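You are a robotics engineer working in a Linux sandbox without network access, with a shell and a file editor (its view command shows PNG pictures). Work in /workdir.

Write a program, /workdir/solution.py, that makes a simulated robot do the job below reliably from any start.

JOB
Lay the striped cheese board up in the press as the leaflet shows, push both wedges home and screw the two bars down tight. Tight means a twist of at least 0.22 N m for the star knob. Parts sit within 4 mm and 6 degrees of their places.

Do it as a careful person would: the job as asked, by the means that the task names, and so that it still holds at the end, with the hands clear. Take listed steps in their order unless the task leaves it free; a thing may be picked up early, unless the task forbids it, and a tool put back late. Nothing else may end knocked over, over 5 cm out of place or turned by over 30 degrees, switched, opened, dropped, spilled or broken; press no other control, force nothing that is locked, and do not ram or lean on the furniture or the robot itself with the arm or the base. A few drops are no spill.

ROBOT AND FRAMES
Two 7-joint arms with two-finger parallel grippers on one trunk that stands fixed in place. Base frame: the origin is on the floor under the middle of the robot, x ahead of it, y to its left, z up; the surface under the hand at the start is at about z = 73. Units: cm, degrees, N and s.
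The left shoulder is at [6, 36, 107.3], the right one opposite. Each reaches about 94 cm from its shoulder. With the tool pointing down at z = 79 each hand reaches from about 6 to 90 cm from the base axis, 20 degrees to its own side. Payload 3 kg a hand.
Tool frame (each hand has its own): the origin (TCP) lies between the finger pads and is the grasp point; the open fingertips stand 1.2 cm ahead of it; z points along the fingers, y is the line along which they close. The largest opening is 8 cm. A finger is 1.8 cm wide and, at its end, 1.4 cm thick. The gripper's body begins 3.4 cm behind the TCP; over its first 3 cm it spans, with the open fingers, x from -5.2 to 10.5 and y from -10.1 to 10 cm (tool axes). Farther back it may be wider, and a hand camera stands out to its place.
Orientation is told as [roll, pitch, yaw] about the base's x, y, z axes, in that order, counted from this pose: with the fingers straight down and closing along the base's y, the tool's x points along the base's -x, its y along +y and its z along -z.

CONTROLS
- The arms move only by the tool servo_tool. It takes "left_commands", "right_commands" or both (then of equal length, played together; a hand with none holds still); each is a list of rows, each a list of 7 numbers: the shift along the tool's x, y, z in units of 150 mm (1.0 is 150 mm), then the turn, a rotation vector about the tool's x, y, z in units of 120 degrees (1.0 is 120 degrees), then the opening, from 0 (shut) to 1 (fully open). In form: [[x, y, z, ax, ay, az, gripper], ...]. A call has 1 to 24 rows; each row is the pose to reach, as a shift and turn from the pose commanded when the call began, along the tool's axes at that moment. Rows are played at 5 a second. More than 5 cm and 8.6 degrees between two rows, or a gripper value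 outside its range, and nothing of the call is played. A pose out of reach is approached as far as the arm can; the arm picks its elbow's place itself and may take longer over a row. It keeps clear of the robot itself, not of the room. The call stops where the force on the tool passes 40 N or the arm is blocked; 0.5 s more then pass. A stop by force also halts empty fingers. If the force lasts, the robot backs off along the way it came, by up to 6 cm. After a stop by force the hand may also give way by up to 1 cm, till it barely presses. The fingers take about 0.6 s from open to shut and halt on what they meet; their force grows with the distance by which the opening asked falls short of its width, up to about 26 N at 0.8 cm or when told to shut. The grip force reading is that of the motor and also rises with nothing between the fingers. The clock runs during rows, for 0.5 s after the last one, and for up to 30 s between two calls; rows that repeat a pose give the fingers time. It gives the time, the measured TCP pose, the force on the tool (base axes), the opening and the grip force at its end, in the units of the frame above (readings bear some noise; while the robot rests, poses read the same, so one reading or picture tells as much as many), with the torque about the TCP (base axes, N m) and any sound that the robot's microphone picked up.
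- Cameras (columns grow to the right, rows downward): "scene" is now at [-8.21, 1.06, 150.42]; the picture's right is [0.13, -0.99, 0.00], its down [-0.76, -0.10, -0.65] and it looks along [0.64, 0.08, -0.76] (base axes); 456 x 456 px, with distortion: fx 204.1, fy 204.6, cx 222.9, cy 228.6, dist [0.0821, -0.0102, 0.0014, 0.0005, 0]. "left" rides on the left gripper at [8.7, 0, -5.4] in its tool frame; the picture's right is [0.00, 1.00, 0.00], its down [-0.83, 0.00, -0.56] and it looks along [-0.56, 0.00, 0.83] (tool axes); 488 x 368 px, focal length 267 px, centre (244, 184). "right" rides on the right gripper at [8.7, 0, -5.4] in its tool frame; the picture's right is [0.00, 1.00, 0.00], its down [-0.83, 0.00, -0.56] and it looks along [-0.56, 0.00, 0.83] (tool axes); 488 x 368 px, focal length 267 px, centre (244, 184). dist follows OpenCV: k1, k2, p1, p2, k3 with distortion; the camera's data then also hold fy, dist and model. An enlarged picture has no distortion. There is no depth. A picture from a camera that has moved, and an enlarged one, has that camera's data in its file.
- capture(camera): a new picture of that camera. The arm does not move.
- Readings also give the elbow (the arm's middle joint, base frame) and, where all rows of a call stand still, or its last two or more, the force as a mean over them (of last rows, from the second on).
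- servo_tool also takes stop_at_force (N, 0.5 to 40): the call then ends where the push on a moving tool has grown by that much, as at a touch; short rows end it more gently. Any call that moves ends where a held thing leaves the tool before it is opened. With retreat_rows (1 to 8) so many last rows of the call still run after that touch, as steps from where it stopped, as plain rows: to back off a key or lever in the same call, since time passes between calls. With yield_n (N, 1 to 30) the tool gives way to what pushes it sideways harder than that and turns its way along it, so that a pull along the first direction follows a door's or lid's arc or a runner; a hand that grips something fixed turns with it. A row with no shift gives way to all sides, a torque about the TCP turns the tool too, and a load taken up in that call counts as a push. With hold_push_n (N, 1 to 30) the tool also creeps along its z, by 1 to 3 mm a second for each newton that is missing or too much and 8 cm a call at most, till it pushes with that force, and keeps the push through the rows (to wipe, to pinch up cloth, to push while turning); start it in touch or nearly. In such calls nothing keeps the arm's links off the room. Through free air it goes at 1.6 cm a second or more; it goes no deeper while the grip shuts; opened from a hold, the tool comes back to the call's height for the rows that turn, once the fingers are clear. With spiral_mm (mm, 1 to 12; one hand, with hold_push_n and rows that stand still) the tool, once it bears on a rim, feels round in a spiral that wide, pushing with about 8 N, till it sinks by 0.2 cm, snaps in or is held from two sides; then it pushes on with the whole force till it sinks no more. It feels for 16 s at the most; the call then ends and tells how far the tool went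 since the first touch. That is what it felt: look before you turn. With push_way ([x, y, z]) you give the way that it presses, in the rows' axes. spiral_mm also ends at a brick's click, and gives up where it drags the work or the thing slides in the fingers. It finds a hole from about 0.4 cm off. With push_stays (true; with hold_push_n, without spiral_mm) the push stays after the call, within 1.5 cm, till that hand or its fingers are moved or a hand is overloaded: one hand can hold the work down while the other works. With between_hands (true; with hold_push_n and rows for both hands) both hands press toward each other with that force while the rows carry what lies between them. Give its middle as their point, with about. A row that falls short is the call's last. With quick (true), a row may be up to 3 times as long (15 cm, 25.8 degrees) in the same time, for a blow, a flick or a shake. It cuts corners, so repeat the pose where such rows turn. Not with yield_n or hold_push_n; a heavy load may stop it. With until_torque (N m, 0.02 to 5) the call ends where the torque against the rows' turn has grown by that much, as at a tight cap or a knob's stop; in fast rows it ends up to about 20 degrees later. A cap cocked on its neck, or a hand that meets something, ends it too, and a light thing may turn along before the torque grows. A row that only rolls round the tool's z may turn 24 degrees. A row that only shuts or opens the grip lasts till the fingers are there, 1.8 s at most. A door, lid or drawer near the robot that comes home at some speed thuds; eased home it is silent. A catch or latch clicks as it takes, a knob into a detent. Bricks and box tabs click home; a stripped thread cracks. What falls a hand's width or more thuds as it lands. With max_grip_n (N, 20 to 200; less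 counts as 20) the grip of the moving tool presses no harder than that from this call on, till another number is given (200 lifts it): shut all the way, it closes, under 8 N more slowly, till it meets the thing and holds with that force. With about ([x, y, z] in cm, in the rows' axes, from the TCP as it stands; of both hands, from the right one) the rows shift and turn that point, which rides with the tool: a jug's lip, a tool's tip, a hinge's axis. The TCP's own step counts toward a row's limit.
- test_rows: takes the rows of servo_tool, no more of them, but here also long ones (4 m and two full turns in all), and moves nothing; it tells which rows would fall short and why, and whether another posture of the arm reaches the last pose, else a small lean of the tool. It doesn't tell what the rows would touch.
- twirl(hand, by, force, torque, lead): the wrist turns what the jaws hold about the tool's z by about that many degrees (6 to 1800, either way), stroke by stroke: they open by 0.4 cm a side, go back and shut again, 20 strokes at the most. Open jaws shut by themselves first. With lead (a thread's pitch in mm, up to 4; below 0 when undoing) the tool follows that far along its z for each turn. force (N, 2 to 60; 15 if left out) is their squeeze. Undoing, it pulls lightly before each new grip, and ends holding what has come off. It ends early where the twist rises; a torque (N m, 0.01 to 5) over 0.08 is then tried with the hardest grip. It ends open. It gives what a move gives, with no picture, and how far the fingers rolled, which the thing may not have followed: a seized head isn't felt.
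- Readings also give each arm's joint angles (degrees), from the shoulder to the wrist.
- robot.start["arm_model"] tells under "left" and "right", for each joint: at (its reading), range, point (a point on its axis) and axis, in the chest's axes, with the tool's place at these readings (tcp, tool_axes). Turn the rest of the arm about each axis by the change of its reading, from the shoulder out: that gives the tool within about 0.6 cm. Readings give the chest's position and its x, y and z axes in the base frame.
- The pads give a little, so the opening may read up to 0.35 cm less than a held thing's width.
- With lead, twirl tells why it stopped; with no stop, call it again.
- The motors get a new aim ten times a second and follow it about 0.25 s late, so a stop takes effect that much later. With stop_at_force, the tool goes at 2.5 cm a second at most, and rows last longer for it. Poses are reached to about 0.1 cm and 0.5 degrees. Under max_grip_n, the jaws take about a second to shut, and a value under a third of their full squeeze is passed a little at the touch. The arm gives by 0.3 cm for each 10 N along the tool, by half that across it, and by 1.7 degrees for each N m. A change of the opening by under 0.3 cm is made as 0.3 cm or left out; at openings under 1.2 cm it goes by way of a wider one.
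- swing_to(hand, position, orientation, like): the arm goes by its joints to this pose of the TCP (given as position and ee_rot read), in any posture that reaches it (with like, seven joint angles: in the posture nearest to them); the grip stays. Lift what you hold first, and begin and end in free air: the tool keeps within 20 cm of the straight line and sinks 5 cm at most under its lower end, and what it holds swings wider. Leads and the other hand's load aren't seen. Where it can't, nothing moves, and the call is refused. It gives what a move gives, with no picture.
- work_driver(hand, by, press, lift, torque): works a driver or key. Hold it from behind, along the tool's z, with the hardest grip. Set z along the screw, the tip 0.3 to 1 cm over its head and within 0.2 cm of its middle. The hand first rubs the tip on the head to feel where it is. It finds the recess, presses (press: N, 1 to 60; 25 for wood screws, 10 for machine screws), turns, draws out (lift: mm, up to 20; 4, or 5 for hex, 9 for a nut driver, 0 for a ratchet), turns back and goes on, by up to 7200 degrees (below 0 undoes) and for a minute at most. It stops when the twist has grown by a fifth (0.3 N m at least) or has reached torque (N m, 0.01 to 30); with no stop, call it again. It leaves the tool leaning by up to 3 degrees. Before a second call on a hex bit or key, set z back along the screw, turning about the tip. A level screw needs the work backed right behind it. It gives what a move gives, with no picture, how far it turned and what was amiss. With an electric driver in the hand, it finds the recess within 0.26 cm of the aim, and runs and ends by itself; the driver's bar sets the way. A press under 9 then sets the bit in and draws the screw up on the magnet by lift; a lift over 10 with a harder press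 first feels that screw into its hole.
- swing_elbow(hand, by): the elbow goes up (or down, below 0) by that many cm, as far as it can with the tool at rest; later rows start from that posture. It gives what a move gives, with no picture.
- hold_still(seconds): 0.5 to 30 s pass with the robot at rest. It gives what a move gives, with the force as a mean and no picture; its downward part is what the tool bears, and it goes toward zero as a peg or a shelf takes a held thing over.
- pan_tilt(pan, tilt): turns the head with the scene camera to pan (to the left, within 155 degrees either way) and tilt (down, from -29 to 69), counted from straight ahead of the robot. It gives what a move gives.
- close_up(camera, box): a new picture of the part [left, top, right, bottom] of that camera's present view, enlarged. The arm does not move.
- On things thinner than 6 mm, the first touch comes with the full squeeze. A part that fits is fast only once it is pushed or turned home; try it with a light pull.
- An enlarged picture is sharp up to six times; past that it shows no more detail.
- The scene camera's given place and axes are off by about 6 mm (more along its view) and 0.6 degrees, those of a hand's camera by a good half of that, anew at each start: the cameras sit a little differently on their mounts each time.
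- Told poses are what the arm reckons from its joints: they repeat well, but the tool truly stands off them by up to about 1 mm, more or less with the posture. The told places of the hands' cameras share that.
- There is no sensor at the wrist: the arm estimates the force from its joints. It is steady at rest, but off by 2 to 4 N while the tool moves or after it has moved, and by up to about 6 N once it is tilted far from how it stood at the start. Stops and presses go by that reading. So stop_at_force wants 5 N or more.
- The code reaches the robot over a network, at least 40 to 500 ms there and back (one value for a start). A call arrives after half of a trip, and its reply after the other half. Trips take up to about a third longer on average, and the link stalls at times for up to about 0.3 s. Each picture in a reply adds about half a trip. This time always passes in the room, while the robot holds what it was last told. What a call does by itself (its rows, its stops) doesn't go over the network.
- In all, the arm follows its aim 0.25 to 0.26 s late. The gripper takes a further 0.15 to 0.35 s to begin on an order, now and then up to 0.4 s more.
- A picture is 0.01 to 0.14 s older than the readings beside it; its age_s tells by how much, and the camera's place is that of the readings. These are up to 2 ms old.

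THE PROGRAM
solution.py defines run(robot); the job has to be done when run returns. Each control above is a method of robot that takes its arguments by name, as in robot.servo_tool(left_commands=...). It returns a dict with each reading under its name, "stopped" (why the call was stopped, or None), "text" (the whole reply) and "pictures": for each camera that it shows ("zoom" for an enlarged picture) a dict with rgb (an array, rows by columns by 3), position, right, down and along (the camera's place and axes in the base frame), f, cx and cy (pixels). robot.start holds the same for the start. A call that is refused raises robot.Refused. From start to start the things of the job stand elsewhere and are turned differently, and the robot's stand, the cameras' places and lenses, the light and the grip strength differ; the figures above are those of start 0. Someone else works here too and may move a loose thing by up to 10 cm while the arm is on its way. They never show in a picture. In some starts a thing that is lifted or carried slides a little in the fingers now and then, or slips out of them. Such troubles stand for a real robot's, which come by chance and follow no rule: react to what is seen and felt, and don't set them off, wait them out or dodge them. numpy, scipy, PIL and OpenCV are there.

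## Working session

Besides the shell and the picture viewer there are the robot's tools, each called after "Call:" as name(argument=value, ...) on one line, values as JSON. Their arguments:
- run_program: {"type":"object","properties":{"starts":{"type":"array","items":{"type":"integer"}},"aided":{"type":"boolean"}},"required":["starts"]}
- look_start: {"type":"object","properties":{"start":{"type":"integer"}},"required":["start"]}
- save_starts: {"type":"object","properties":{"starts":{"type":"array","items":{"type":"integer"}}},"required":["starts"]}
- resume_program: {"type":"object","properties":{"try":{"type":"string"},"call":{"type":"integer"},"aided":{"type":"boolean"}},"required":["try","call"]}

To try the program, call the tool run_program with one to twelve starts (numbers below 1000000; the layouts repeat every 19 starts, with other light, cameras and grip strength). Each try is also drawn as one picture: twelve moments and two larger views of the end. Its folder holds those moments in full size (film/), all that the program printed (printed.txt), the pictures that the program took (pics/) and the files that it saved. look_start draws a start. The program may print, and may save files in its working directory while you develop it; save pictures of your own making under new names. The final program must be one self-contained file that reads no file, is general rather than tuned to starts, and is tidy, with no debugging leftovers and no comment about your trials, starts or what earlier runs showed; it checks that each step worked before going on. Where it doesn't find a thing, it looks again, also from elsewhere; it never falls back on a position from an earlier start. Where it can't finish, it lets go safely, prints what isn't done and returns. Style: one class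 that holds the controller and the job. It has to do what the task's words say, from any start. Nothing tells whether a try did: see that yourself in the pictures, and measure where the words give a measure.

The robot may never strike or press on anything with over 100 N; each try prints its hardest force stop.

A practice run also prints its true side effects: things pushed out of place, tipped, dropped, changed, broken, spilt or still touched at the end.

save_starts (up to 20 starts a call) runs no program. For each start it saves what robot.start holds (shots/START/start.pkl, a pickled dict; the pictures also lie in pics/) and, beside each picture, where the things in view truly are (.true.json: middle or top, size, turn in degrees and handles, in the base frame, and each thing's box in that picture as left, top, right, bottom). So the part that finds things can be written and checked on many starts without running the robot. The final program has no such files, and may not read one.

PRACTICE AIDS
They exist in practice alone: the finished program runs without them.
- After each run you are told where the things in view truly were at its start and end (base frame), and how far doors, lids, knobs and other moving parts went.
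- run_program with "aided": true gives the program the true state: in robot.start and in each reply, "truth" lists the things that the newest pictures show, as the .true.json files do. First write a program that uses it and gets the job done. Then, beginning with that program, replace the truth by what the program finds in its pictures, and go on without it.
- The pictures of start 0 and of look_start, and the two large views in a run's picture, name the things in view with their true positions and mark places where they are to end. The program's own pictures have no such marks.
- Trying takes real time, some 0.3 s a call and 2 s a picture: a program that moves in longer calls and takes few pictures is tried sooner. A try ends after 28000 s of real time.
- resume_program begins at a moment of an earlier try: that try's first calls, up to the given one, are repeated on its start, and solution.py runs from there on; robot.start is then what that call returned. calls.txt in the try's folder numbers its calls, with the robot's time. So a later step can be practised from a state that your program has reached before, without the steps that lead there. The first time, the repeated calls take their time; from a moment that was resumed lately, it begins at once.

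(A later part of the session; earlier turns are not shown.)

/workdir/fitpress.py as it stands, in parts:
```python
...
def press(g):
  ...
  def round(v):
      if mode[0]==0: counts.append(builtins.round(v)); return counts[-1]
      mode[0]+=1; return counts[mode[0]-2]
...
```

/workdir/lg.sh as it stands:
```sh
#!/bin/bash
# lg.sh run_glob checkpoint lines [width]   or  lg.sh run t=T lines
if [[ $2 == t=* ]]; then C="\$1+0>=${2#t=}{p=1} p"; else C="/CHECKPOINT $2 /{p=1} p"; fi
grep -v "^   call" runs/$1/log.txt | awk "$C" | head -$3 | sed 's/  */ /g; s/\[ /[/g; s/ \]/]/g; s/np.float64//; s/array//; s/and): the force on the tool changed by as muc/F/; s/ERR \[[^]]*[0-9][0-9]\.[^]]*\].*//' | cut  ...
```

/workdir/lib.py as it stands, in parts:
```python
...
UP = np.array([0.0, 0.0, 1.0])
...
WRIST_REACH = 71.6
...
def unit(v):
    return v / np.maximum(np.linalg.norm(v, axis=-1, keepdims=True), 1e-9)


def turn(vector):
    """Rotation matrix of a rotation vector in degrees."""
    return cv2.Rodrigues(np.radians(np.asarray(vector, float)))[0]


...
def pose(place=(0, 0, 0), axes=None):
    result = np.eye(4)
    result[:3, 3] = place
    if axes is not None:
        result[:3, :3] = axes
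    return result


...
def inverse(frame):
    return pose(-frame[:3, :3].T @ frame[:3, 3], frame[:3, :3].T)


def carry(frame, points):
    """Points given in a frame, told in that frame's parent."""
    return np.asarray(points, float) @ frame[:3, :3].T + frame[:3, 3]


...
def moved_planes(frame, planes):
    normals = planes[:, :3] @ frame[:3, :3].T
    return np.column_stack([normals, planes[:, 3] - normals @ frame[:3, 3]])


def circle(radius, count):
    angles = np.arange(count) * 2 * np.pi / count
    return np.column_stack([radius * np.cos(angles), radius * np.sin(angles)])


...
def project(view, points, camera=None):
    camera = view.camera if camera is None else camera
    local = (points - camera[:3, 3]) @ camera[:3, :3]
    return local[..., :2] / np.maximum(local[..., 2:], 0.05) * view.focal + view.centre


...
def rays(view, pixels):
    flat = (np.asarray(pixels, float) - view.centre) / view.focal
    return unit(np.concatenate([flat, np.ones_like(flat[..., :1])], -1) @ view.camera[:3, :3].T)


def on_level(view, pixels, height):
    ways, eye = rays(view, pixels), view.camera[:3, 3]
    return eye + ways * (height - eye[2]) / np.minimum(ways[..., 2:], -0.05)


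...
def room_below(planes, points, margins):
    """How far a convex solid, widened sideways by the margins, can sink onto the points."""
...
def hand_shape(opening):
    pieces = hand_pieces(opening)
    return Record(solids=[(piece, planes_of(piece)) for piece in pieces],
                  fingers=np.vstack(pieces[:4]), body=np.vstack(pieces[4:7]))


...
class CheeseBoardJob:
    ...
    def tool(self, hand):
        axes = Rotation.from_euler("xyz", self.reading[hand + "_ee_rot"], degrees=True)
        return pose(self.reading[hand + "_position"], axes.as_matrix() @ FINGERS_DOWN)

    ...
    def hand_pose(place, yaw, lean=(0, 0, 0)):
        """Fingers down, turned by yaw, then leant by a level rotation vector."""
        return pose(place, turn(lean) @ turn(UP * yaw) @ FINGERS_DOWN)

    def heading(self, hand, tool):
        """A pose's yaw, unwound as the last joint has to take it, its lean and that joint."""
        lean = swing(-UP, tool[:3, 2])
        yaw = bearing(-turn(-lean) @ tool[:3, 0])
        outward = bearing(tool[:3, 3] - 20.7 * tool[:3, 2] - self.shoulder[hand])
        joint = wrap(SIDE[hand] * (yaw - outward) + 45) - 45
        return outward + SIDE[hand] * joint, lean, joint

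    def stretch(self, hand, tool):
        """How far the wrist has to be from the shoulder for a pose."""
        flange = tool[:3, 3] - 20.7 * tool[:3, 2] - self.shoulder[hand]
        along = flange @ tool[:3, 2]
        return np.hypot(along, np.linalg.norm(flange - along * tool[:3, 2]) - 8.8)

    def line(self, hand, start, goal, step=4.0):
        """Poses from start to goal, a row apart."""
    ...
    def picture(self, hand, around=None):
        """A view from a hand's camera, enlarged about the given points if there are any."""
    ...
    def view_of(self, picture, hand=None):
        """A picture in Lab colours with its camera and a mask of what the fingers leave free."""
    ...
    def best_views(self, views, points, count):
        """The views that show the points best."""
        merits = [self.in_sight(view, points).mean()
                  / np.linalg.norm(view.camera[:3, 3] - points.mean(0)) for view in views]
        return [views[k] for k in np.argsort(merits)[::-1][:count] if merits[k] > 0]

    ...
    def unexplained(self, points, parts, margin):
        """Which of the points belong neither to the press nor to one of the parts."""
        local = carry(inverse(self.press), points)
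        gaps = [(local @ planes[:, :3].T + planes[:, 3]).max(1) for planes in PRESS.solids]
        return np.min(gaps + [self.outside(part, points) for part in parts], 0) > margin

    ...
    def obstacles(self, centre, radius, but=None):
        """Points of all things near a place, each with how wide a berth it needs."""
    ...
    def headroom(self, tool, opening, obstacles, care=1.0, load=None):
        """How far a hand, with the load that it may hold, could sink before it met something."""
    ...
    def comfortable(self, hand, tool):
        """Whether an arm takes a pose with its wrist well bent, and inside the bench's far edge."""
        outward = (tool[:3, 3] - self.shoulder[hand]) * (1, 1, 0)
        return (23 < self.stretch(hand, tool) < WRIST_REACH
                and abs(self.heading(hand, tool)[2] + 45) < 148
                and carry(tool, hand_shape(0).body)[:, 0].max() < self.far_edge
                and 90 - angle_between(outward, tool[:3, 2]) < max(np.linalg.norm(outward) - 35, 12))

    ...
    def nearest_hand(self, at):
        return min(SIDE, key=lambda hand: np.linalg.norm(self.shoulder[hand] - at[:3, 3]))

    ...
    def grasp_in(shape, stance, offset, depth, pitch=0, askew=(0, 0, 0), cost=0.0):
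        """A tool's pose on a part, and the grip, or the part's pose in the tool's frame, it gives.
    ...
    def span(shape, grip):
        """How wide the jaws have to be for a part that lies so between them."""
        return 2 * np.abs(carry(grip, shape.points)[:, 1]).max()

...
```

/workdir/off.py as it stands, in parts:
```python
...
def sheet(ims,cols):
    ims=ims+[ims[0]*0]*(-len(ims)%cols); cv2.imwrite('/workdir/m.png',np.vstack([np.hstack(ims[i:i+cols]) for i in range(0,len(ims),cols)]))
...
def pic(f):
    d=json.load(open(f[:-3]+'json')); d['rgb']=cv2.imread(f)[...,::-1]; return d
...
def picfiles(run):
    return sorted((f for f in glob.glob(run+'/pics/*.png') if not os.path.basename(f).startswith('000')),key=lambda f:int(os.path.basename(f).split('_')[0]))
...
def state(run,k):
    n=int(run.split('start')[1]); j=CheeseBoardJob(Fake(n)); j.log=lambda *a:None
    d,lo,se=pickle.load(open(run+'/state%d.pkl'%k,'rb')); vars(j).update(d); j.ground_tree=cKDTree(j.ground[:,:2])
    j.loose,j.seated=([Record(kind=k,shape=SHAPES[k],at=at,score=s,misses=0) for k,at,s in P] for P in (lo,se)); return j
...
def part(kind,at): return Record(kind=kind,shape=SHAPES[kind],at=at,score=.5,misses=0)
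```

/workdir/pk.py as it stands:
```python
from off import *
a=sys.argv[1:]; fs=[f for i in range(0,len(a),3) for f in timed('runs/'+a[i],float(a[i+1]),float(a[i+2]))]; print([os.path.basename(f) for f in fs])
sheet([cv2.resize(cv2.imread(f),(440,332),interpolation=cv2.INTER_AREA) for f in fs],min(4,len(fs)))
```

```bash
cd /workdir && cat t11.py t13.py par.sh; ls runs/*/stock.pkl runs/*/state0.pkl | tr '\n' ' '; ./lg.sh 021_start9 18 12 | grep -v joints | cut -c1-120;  ./lg.sh 021_start1 16 30 | grep -v joints | cut -c1-130; ./lg.sh 021_start10 18 50 | grep -v joints | cut -c1-130;  ./lg.sh 021_start18 18 30 | grep -v joints | cut -c1-130
```

```text
from off import *
for run in sys.argv[1:]:
    j,V,T=load(run); t=time.time(); E,S=j.relief(V); t1=time.time()
    pickle.dump((E,S,[v.heights.astype(np.float32) for v in V]),open(run+'/relief.pkl','wb'))
    D=j.take_stock(V,S); print([(p.kind,p.at[:3,3].round(1),round(p.score,2)) for p in j.without_doubles([p for p in D if j.missing()[p.kind]],j.known())]); j.loose+=[p for p in j.without_doubles([p for p in D if j.missing()[p.kind]],j.known()) if p.score>.5]; t2=time.time(); j.map_ground(S); j.map_clutter(E,S)
    print(run,'%.0f %.0f %.0f'%(t1-t,t2-t1,time.time()-t2),len(E),len(S),len(j.clutter),j.far_edge,j.missing())
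    compare(j,V,[p for p in j.loose if p.kind!='knob'],T,BEAMS+('wedge',))
    print([ (p.at[:3,3].round(1),round(p.score,2)) for p in j.loose if p.kind=='knob'])
    pickle.dump(dict(press=j.press,loose=[(p.kind,p.at,p.score) for p in j.loose],ground=j.ground,far_edge=j.far_edge,clutter=j.clutter),open(run+'/stock.pkl','wb'))
    cv2.imwrite(run+'/clutter.png',np.hstack([topview(np.vstack([j.clutter]+[carry(p.at,p.shape.skin) for p in j.loose])),topview(j.ground)]))
from off import *
for run in sys.argv[1:]:
    j=load3(run); steps=j.plan(); print(run)
    for step in steps:
        t=time.time(); P=[p for p in j.loose if p.kind==step.kind]
        if not P: print('  none',step.kind); continue
        G=[j.plan_grasp(p,step) for p in P]; k=np.argmin([g.cost+.03*np.linalg.norm((p.at-j.press@step.seat)[:3,3]) if g else 40 for g,p in zip(G,P)]); g,p=G[k],P[k]
        j.loose=[q for q in j.loose if q is not p]
        for rep in range(3):
            if not g: print('  NO GRASP',p.kind,p.at[:3,3]); break
            y,l,_=j.heading(g.hand,p.at@g.tool)
            if g.cost>1 or rep: print('  ',p.kind,p.at[:3,3],g.hand,'cost %.1f yaw %.0f'%(g.cost,y),l[:2].round(),g.grip[:3,3],'%.1f %.1fs'%(g.opening,time.time()-t))
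            if j.placing(g.hand,g,step) is not None: break
            j.held=g
            for at in j.resting_poses(step):
                if j.headroom(at@inverse(g.grip),g.width+1,j.obstacles(at[:3,3],34))>0: break
            else: print('      NO ROOM'); break
            print('      aside',at[:3,3],at[:3,2],j.heading(g.hand,at@inverse(g.grip))[1][:2].round()); p.at=levelled(at,20); j.held=None; g=j.plan_grasp(p,step)
        p.at=j.press@step.seat; j.seated.append(p)
#!/bin/bash
# par.sh script runs... : two at a time
s=$1; shift; printf '%s\n' "$@" | xargs -P2 -I{} sh -c "python3 $s {} > {}/out.txt 2>&1"; for r in "$@"; do cat $r/out.txt; done
runs/014_start19/stock.pkl runs/014_start21/stock.pkl runs/014_start28/stock.pkl runs/014_start32/stock.pkl runs/014_start33/stock.pkl runs/014_start34/stock.pkl runs/017_start3/state0.pkl runs/018_start16/state0.pkl runs/018_start3/state0.pkl runs/018_start4/state0.pkl runs/018_start5/state0.pkl runs/018_start7/state0.pkl runs/018_start8/state0.pkl runs/021_start1/state0.pkl runs/021_start10/state0.pkl runs/021_start11/state0.pkl runs/021_start12/state0.pkl runs/021_start17/state0.pkl runs/021_start18/state0.pkl runs/021_start6/state0.pkl runs/021_start9/state0.pkl 1991 CHECKPOINT 18 call 937
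1991 STEP knob [-8.22 -12.27 5.75]
2000 inspected knob [94.06 36.19 75.56] [0.49 0.87 0.] [-0. -0. 1.] 0.69 
2000 drag knob [0.38 0.92 0.] 0.5 ((-130.0), ([0.18, -35. , 0.]))
2026 inspected knob [95.03 37.4 74.65] [-0.67 -0.65 0.35] [-0.1 0.54 0.83] 0.41 
2026 drag knob [-0. -1. 0.] -inf ((9.43689570931383e-15), ([0., -0., 0.]))
1635 CHECKPOINT 16 call 1031
1635 STEP knob [8.22 -12.27 5.75]
1654 inspected knob [73.18 -38.52 75.32] [0.97 0.24 -0.] [0. 0. 1.] 0.62 
1664 last look right [0.03 -0.01 0.] 0.72 cost 11.87 rot [0.1, 35.1, 73.4] grip [-0.13 0. 0.66]
1670 closed 3.47 3.56 [-0.04 0.01 0.03]
1671 load 3.47 [0.68 0.62 0.68 0.63] [0.03 -0.01 -0.03] [0. -0.33 -0.] 
1671 put aside [62. -24. 75.36] [-0. 0. 1.] ((60.267054470164325), ([-30.68, 17.52, 0.]))
1678 TROUBLE the knob slipped out
1678 searching knob right
1719 found knob [66.97 -22.07 74.33] 44 5 0.63
1746 inspected knob [67.01 -22.05 75.4] [0.73 0.68 -0.06] [-0.08 0. -1.] 0.27 
1746 searching knob right
1787 found knob [66.99 -22.08 74.34] 43 4 0.61
1817 inspected knob [67.33 -21.58 74.18] [0.88 -0.4 0.25] [-0.47 -0.65 0.6] 0.35 
1823 last look right [0.06 0.03 0.] 0.42 cost 15.7 rot [0.0, -7.3, 54.0] grip [0.86 0. 1.36]
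1829 closed 3.35 3.56 [0.02 -0.06 0.03]
1830 load 3.35 [0.25 0.25 0.09 0.22] [-0.04 0. 0.01] [0. 0.02 -0.] 
1830 put aside [62. -24. 75.36] [-0. 0. 1.] ((60.26955059939975), ([-39.93, 22.8 , 0.]))
1847 inspected knob [60.91 -25.24 74.26] [0.77 0.63 0.] [-0. 0. 1.] 0.19 
1847 searching knob right
1916 inspected knob [60.88 -25.26 74.34] [0.94 -0.35 0.] [-0. 0. 1.] 0.38 
1661 CHECKPOINT 18 call 710
1661 STEP knob [-8.22 -12.27 5.75]
1670 inspected knob [91.82 27.77 75.29] [0.49 0.87 0.] [-0. -0. 1.] 0.73 ERR [0.02 0.07 -0.01] yaw 151.0 tilt 0
1680 last look left [-0.04 0.01 0.] 0.48 cost 17.43 rot [0.2, 34.9, 165.8] grip [-0.13 -0. 0.66]
1687 closed 3.47 3.56 [-0.01 -0.02 0.01]
1688 load 3.47 [0.1 -0.01 -0.03 -0.02] [0.05 0. 0.02] [0. -0.06 0.] ERR [0.01 -0.01 -0.11] yaw 151.0 tilt 0
1688 put aside [40. -26. 74.13] [-0. 0. 1.] ((-239.3880867035421), ([-30.12, -17.82, 0.]))
1691 TROUBLE stopped in row 6 (left hand): the held thing left the tool; the commanded pose is now the measured one
1691 searching knob left
1741 found knob [91.23 34.72 74.38] 59 0 0.71
1741 straighten left [-117.9, 59.7, 116.9, 141.0, -44.5, 94.2, 27.7]
1761 straightened [-29.7, -30.4, 7.2, 153.3, 4.1, 56.9, -25.7] None
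1768 inspected knob [91.24 34.68 74.36] [0.53 0.85 0.] [-0. -0. 1.] 0.54 ERR [-0.06 -0.02 -0.94] yaw -152.0 tilt 180
1779 last look left [0.05 0.01 0.] 0.38 cost 15.15 rot [0.0, 35.1, 178.8] grip [-0.35 -0. 1.34]
1786 closed 3.44 3.56 [-0.03 -0.08 0.1]
1788 load 3.44 [0.59 0.56 0.49 0.29] [0.01 -0.02 -0.] [-0. -0.2 -0.] ERR [-0.04 -0.03 -1.09] yaw -152.0 tilt 180
1788 put aside [40. -26. 74.13] [-0. 0. 1.] ((-239.39008829605496), ([-30.29, -17.92, 0.]))
1818 inspected knob [40.01 -25.92 73.18] [1. 0. -0.01] [0.01 -0.01 1.] 0 ERR [0.01 -0.02 -0.92] yaw 150.0 tilt 180
1818 straighten left [-146.3, 48.1, 128.2, 150.4, -38.4, 69.3, 8.8]
1824 straightened [-29.5, -30.4, 6.9, 153.3, 4.4, 56.8, -26.0] None
1824 searching knob right
1869 searching knob left
1932 searching knob right
2029 inspected knob [83.96 -69.87 77.48] [-0.48 -0.87 0.13] [-0.48 0.14 -0.87] 0.25 
2029 searching knob left
2472 CHECKPOINT 18 call 1221
2472 STEP knob [-8.22 -12.27 5.75]
2472 searching knob left
2547 inspected knob [56.7 17.13 74.35] [1. -0.05 0.] [-0. 0. 1.] 0.35 
2547 searching knob right
2624 inspected knob [83.79 -65.29 78.83] [-0.5 0.8 0.33] [-0.46 0.08 -0.88] 0.28 
2635 inspected knob [80.49 15.32 75.04] [-0.15 0.96 0.25] [0.86 0. 0.5] 0.24 
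2647 inspected knob [82.57 -7.49 73.86] [-0.1 0.99 0.] [0.82 0.09 0.56] 0.25 ERR [8.47 3.51 -8.74] yaw 136.0 tilt 0
2647 searching knob left
2725 inspected knob [56.72 17.15 74.33] [1. -0.05 0.] [-0. 0. 1.] 0.4 
2737 inspected knob [80.53 -15.93 76.47] [0.04 1. -0.] [0.83 -0.03 0.56] 0.23 ERR [6.43 -4.93 -6.13] yaw 136.0 tilt 0
2737 searching knob right
2744 straighten right [19.7, -38.8, -39.6, 151.5, -27.0, 63.1, -0.2]
2746 straightened [-29.4, -30.3, 6.9, 153.3, 4.2, 56.7, -26.0] None
2815 inspected knob [81.43 -7.38 75.39] [-0. 1. -0.] [0.83 0. 0.56] 0.37 ERR [7.33 3.62 -7.21] yaw 136.0 tilt 0
```

```bash
cd /workdir && python3 pk.py 021_start10 1762 1789 021_start10 1810 1819 021_start1 1740 1747 021_start18 2540 2547.5 021_start11 1643 1648.5 021_start9 2020 2027 021_start11 1634 1636 021_start11 1660 1662
```

```text
['837_zoom.png', '839_zoom.png', '842_left.png', '849_left.png', '859_zoom.png', '861_zoom.png', '1156_zoom.png', '1158_zoom.png', '1336_zoom.png', '1338_zoom.png', '1095_zoom.png', '1097_zoom.png', '1012_zoom.png', '1014_zoom.png', '1087_right.png', '1099_right.png']
```

View /workdir/m.png

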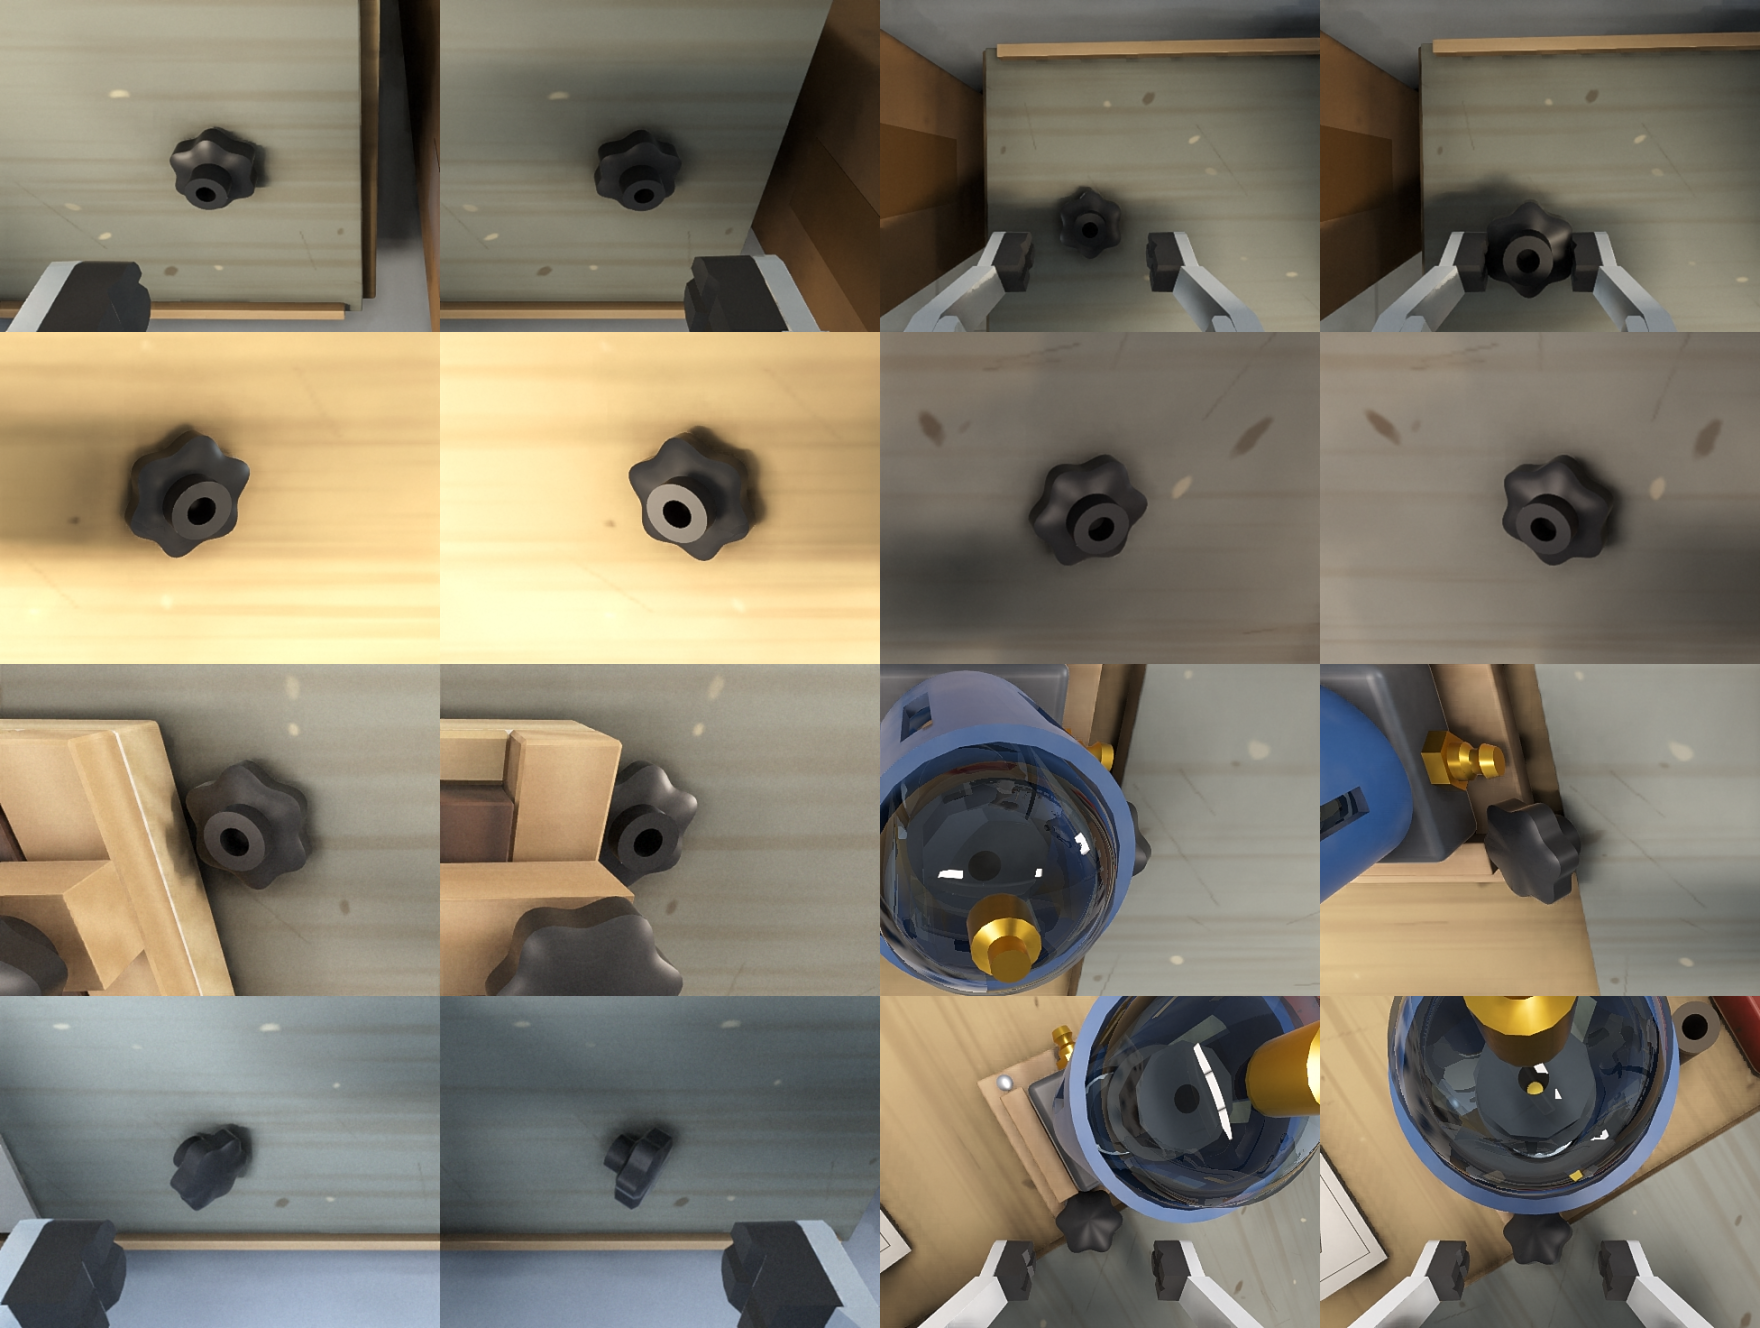

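```bash
cd /workdir
cat > t33.py <<'E'
from off import *
rng=np.random.default_rng(0)
cases=[('runs/021_start9',18,None),('runs/021_start11',15,(94.1,33)),('runs/018_start5',0,(94.3,33)),('runs/021_start11',15,'dev'),('runs/021_start18',18,'press')]
for run,k,c in cases:
    j=state(run,k)
    if c=='dev': p=part('knob',pose((72.26,-39.63,75.11),np.column_stack([unit(np.array([.86,.46,.23])),unit(np.cross([.01,-.47,.88],[.86,.46,.23])),unit(np.array([.01,-.47,.88]))]))); j.clutter=j.clutter[j.unexplained(j.clutter,[p],1.1)]
    elif c=='press': p=part('knob',pose((56.7,17.13,75.35),turn((180,0,0))))
    else: p=min([p for p in j.loose if p.kind=='knob'],key=lambda p:np.linalg.norm(p.at[:2,3]-(c or (0,0))))
    j.loose=[p]; ob=j.obstacles(p.at[:3,3],34,p); h=j.nearest_hand(p.at); R=[]; t=time.time(); nc=0
    print(run,p.at[:3,3],j.press[:3,3],j.far_edge,len(ob.points),j.shoulder[h])
    S=[s for s in p.shape.stances if (p.at@s)[2,2]>.68]
    for i in range(20000):
        skew,cant,pitch,off,aside=rng.uniform(-1,1,5)*(30,32,58,.8,1.7); depth=rng.uniform(.75,1.5)
        g=j.grasp_in(p.shape,S[i%len(S)],off,depth,pitch,(cant,0,skew)); tool=p.at@g.tool@pose((0,aside,0))
        if j.stretch(h,tool)>WRIST_REACH or not j.comfortable(h,tool): continue
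        nc+=1
        if nc>2500: break
        o=min(j.span(p.shape,inverse(g.tool))+.6+2*abs(aside),8)
        care=0
        for cr in (.4,1,1.7,2.5):
            if j.headroom(tool,o,ob,cr)<=0: break
            care=cr
        if care: R.append((care,skew,cant,pitch,off,aside,depth,j.heading(h,tool)[0],*j.heading(h,tool)[1][:2],j.stretch(h,tool)))
    R=np.array(R).reshape(-1,11); print('  n',i,nc,Counter(R[:,0].tolist()),'%.0fs'%(time.time()-t))
    if len(R): print(R[np.argsort(-R[:,0]*3+(R[:,2]/12)**2+2*abs(R[:,4])+abs(R[:,5]))[:4]].round(1))
E
python3 t33.py
```

```text
runs/021_start9 [94.02 36.12 75.54] [65.95  6.49 76.95] 101.57098960064985 2243 [  6.01  36.   107.31]
  n 19999 1418 Counter() 5s
runs/021_start11 [94.09 32.95 75.27] [66.09  6.29 76.9 ] 102.25543915855661 2211 [  5.99  35.99 107.3 ]
  n 19999 1261 Counter() 5s
runs/018_start5 [94.33 32.96 75.27] [66.24  6.2  76.96] 102.2313684839454 1557 [  6.    35.99 107.3 ]
  n 19999 1214 Counter() 4s
runs/021_start11 [ 72.26 -39.63  75.11] [66.09  6.29 76.9 ] 102.25543915855661 626 [  5.99 -36.01 107.3 ]
  n 4224 2501 Counter({1.0: 6, 0.4: 2, 1.7: 1}) 4s
[[  1.  -27.1  -2.2  55.5  -0.8   0.5   1.   68.7 -23.6  21.1  65.8]
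 [  1.  -14.5   6.3  57.1  -0.5   1.    1.3  84.4 -28.4  15.9  63.6]
 [  1.  -21.2 -10.8  57.2  -0.7   0.8   1.2  67.4 -26.9  11.8  62.3]
 [  0.4 -20.   -3.6  51.5  -0.3  -0.8   1.1  73.  -21.5  13.3  64.1]]
runs/021_start18 [56.7  17.13 75.35] [65.98  1.15 76.93] 102.88508376928509 4794 [  6.01  36.02 107.3 ]
  n 4084 2501 Counter({0.4: 12, 2.5: 11, 1.7: 7, 1.0: 6}) 7s
[[  2.5 -27.8  -0.3  41.7   0.1   0.7   1.   92.1 -41.6  -1.8  43.5]
 [  2.5  27.4  -6.6  46.3   0.4   0.3   0.9  84.7 -48.   -2.7  44.3]
 [  2.5  28.4  -2.1  27.8  -0.   -1.3   1.3  87.9 -28.4  -1.1  45.7]
 [  2.5 -28.1   3.   47.1  -0.6  -0.3   1.3  93.2 -47.9   0.6  45.1]]
```

```bash
cd /workdir && cat > t34.py <<'E'
from off import *
ims=[]
for run,k,c in [('runs/021_start9',18,(94,36)),('runs/021_start11',15,(94.1,33)),('runs/018_start5',0,(94.3,33))]:
    j=state(run,k); p=min([p for p in j.loose if p.kind=='knob'],key=lambda p:np.linalg.norm(p.at[:2,3]-c)); j.loose=[p]
    ob=j.obstacles(p.at[:3,3],34,p); P=ob.points
    im=np.zeros((600,600,3),np.uint8)
    for q in P[np.argsort(P[:,2])]:
        col=cv2.applyColorMap(np.uint8([[np.clip((q[2]-73)*9,0,255)]]),cv2.COLORMAP_TURBO)[0,0].tolist()
        cv2.circle(im,(int((62-q[1])*12),int((115-q[0])*12)),3,col,-1)
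    cv2.circle(im,(int((62-p.at[1,3])*12),int((115-p.at[0,3])*12)),22,(255,255,255),1)
    for y in (27.1,): cv2.line(im,(int((62-y)*12),0),(int((62-y)*12),600),(128,128,128))
    ims.append(im)
    for yaw,lean,az in ((180,35,0),(180,42,0),(180,50,0),(0,35,0),(150,42,-30),(210,42,0)):
        tool=j.hand_pose(p.at[:3,3]+(0,0,.8),yaw,turn(UP*az)@(0,-lean,0)); sh=hand_shape(5.0)
        rs=[room_below(moved_planes(tool,pl),ob.points,.4*(ob.berths+.5*(k>=4))) for k,(_,pl) in enumerate(sh.solids)]
        print(yaw,lean,az,'%.1f q7 %.0f far %.1f low %.1f'%(j.stretch('left',tool),j.heading('left',tool)[2],carry(tool,sh.body)[:,0].max(),carry(tool,sh.body)[:,2].min()),j.comfortable('left',tool),np.array(rs).round(1))
sheet(ims,3)
E
python3 t34.py
```

```text
180 35 0 71.5 q7 -180 far 99.3 low 76.8 True [  inf   inf   inf   inf -12.3   inf   inf   inf  14.1]
180 42 0 71.0 q7 -180 far 98.1 low 75.9 True [  inf   inf   inf   inf -12.7   inf   inf   inf  11.4]
180 50 0 70.8 q7 -180 far 96.7 low 75.0 True [  inf   inf   inf   inf -13.1   inf   inf   inf  14.2]
0 35 0 71.5 q7 -0 far 96.0 low 74.6 True [  inf   inf   inf   inf -12.3   inf   inf   inf  14.1]
150 42 -30 71.8 q7 -215 far 98.6 low 75.9 False [ inf  inf  inf  inf  inf  inf  inf  5.6 10.7]
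210 42 0 71.0 q7 -150 far 97.9 low 74.9 True [ inf  inf  inf  inf -7.7  inf  inf  inf 13.9]
180 35 0 71.7 q7 -178 far 99.3 low 76.5 False [  inf   inf   inf   inf -12.6   inf   inf   1.3   4.7]
180 42 0 71.2 q7 -178 far 98.2 low 75.6 True [  inf   inf   inf   inf -13.    inf   inf  -0.9   7.3]
180 50 0 71.1 q7 -178 far 96.7 low 74.7 True [  inf   inf   inf   inf -13.4   2.2   inf  -0.8   9.6]
0 35 0 71.7 q7 2 far 96.0 low 74.4 False [  inf   inf   inf   inf -12.6   inf  -1.    1.3   4.7]
150 42 -30 71.8 q7 -213 far 98.7 low 75.6 False [ inf  inf  inf  inf -9.9  inf  inf  inf  inf]
210 42 0 71.2 q7 -148 far 98.0 low 74.6 True [  inf   inf   inf   inf -10.5   inf   inf   5.6   7.3]
180 35 0 71.9 q7 -178 far 99.6 low 76.5 False [  inf   inf   inf   inf -12.5   inf   inf  -0.4   4.6]
180 42 0 71.4 q7 -178 far 98.4 low 75.7 True [  inf   inf   inf   inf -12.9   inf   inf   7.1   7. ]
180 50 0 71.3 q7 -178 far 97.0 low 74.7 True [  inf   inf   inf   inf -13.4   inf   inf   4.7   9.8]
0 35 0 71.9 q7 2 far 96.3 low 74.4 False [  inf   inf   inf   inf -12.5   inf   inf  -0.4   4.6]
150 42 -30 72.0 q7 -213 far 98.9 low 75.7 False [ inf  inf  inf  inf -10.  inf  inf  inf  inf]
210 42 0 71.4 q7 -148 far 98.2 low 74.6 True [ inf  inf  inf  inf -9.3  inf  inf  6.1  7.3]
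```

View /workdir/m.png

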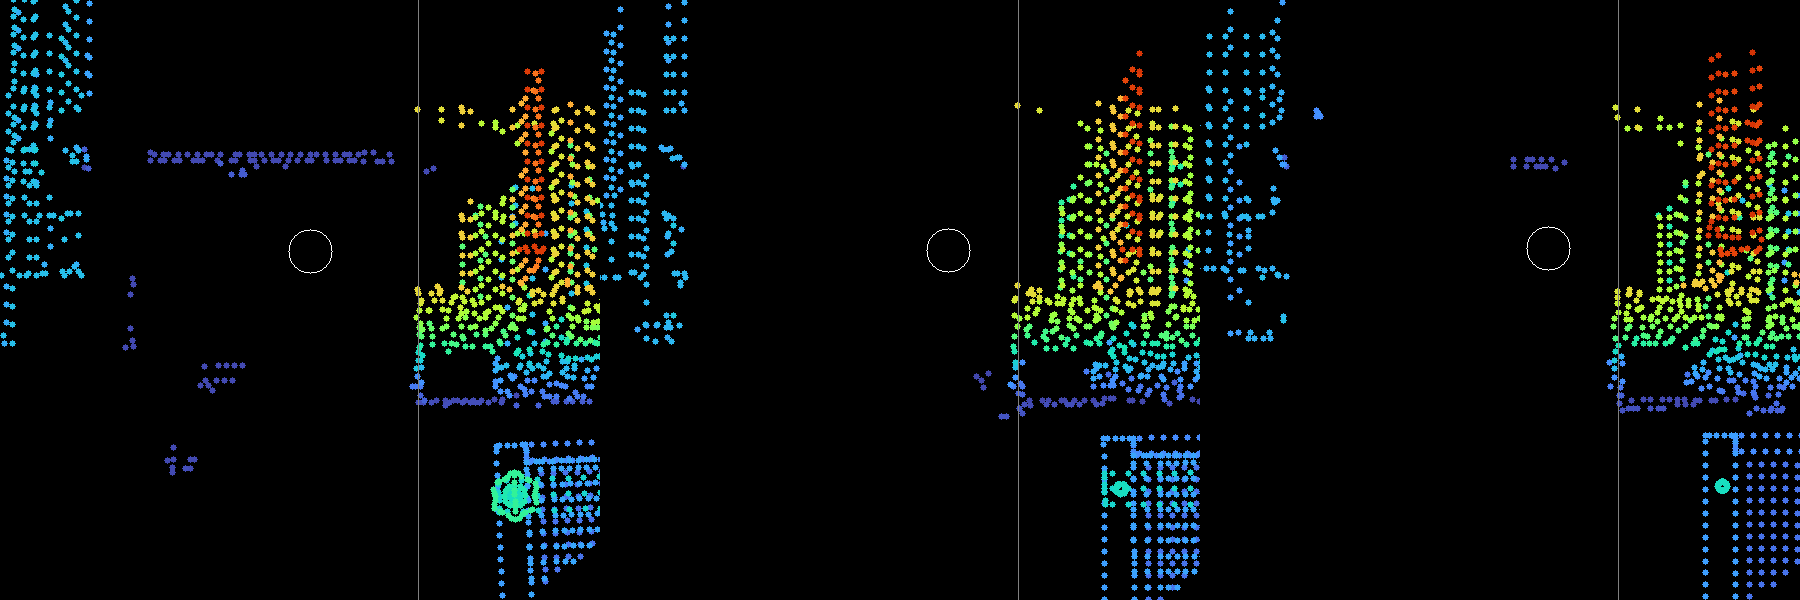

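```bash
cd /workdir && cat > t35.py <<'E'
from off import *
def tri(pairs):
    A=np.zeros((3,3));b=np.zeros(3)
    for v,px in pairs:
        d=rays(v,np.array(px,float)*v.lab.shape[1]/440); M=np.eye(3)-np.outer(d,d); A+=M; b+=M@v.camera[:3,3]
    return np.linalg.solve(A,b)
run='runs/021_start11'; j=state(run,15); g=lambda n,h='right':j.view_of(pic(run+'/pics/'+n),h)
a,b,c=g('1095_zoom.png'),g('1087_right.png'),g('1099_right.png')
print([v.camera[:3,3] for v in (a,b,c)])
print('black dot',tri([(a,(984-880,866-664)),(b,(1187-880,1100-996)),(c,(1533-1320,1077-996))]))
P=j.clutter[np.linalg.norm(j.clutter[:,:2]-(68.8,-44.6),axis=1)<6]; print(len(P),np.sort(P[:,2])[::-8])
print(P[P[:,2]>86].min(0),P[P[:,2]>86].max(0))
run='runs/021_start18'; j=state(run,18); a,b=g('1336_zoom.png','left'),g('1338_zoom.png','left')
print('ledge corner',carry(inverse(j.press),on_level(a,np.array([158,722-664])*a.lab.shape[1]/440,j.press[2,3]-.1)))
fs=picfiles('runs/021_start11'); 
j=state('runs/021_start11',0); V=[j.view_of(pic(f),'right') for f in fs[:64] if 'right' in f]; W=j.best_views(V,np.array([[68.8,-44.6,z] for z in (76,85,95)]),6)
ims=[]
for v in W:
    im=np.ascontiguousarray(v.picture['rgb'][...,::-1])
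    for z in range(74,100,2): cv2.circle(im,tuple(project(v,np.array([68.8,-44.6,z])).astype(int)),2,(0,0,255) if z%10==0 else (255,255,0),-1)
    ims.append(im)
sheet(ims,3)
E
python3 t35.py
```

```text
[array([ 64.43, -46.47,  94.15]), array([ 72.36, -45.83,  89.25]), array([ 69.69, -43.54,  89.36])]
black dot [ 69.03 -45.02  84.14]
52 [84.54 84.42 84.4  81.67 77.32 76.31 75.51]Traceback (most recent call last):
  File "/workdir/t35.py", line 12, in <module>
    print(P[P[:,2]>86].min(0),P[P[:,2]>86].max(0))
          ~~~~~~~~~~~~~~~~^^^
    return umr_minimum(a, axis, None, out, keepdims, initial, where)
ValueError: zero-size array to reduction operation minimum which has no identity
```

View /workdir/m.png

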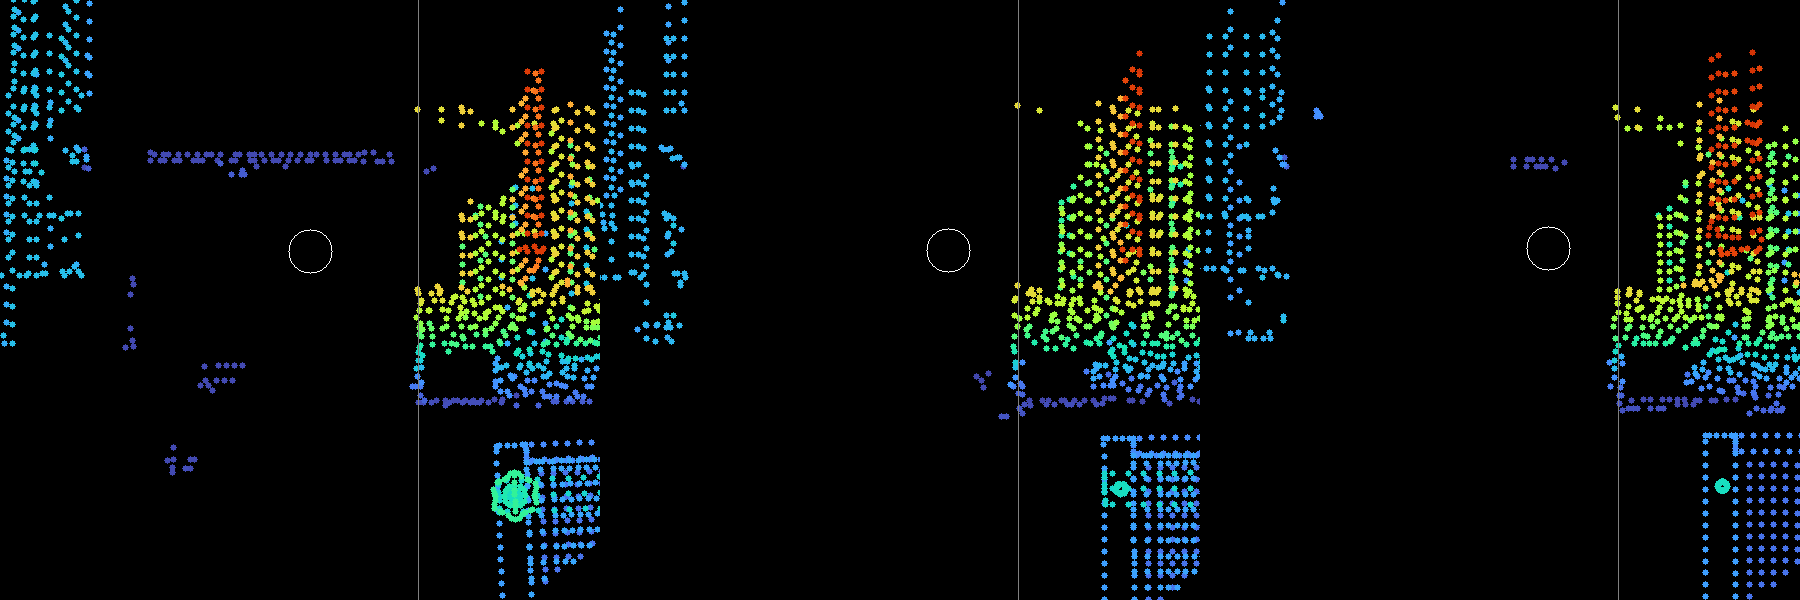

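```bash
cd /workdir && sed -i 's/P\[:,2\]>86/P[:,2]>80/g' t35.py && python3 t35.py | tail -2
```

```text
[ 66.5  -47.89  80.88] [ 71.36 -42.23  84.54]
ledge corner [-12.74  14.69  -0.1 ]
```

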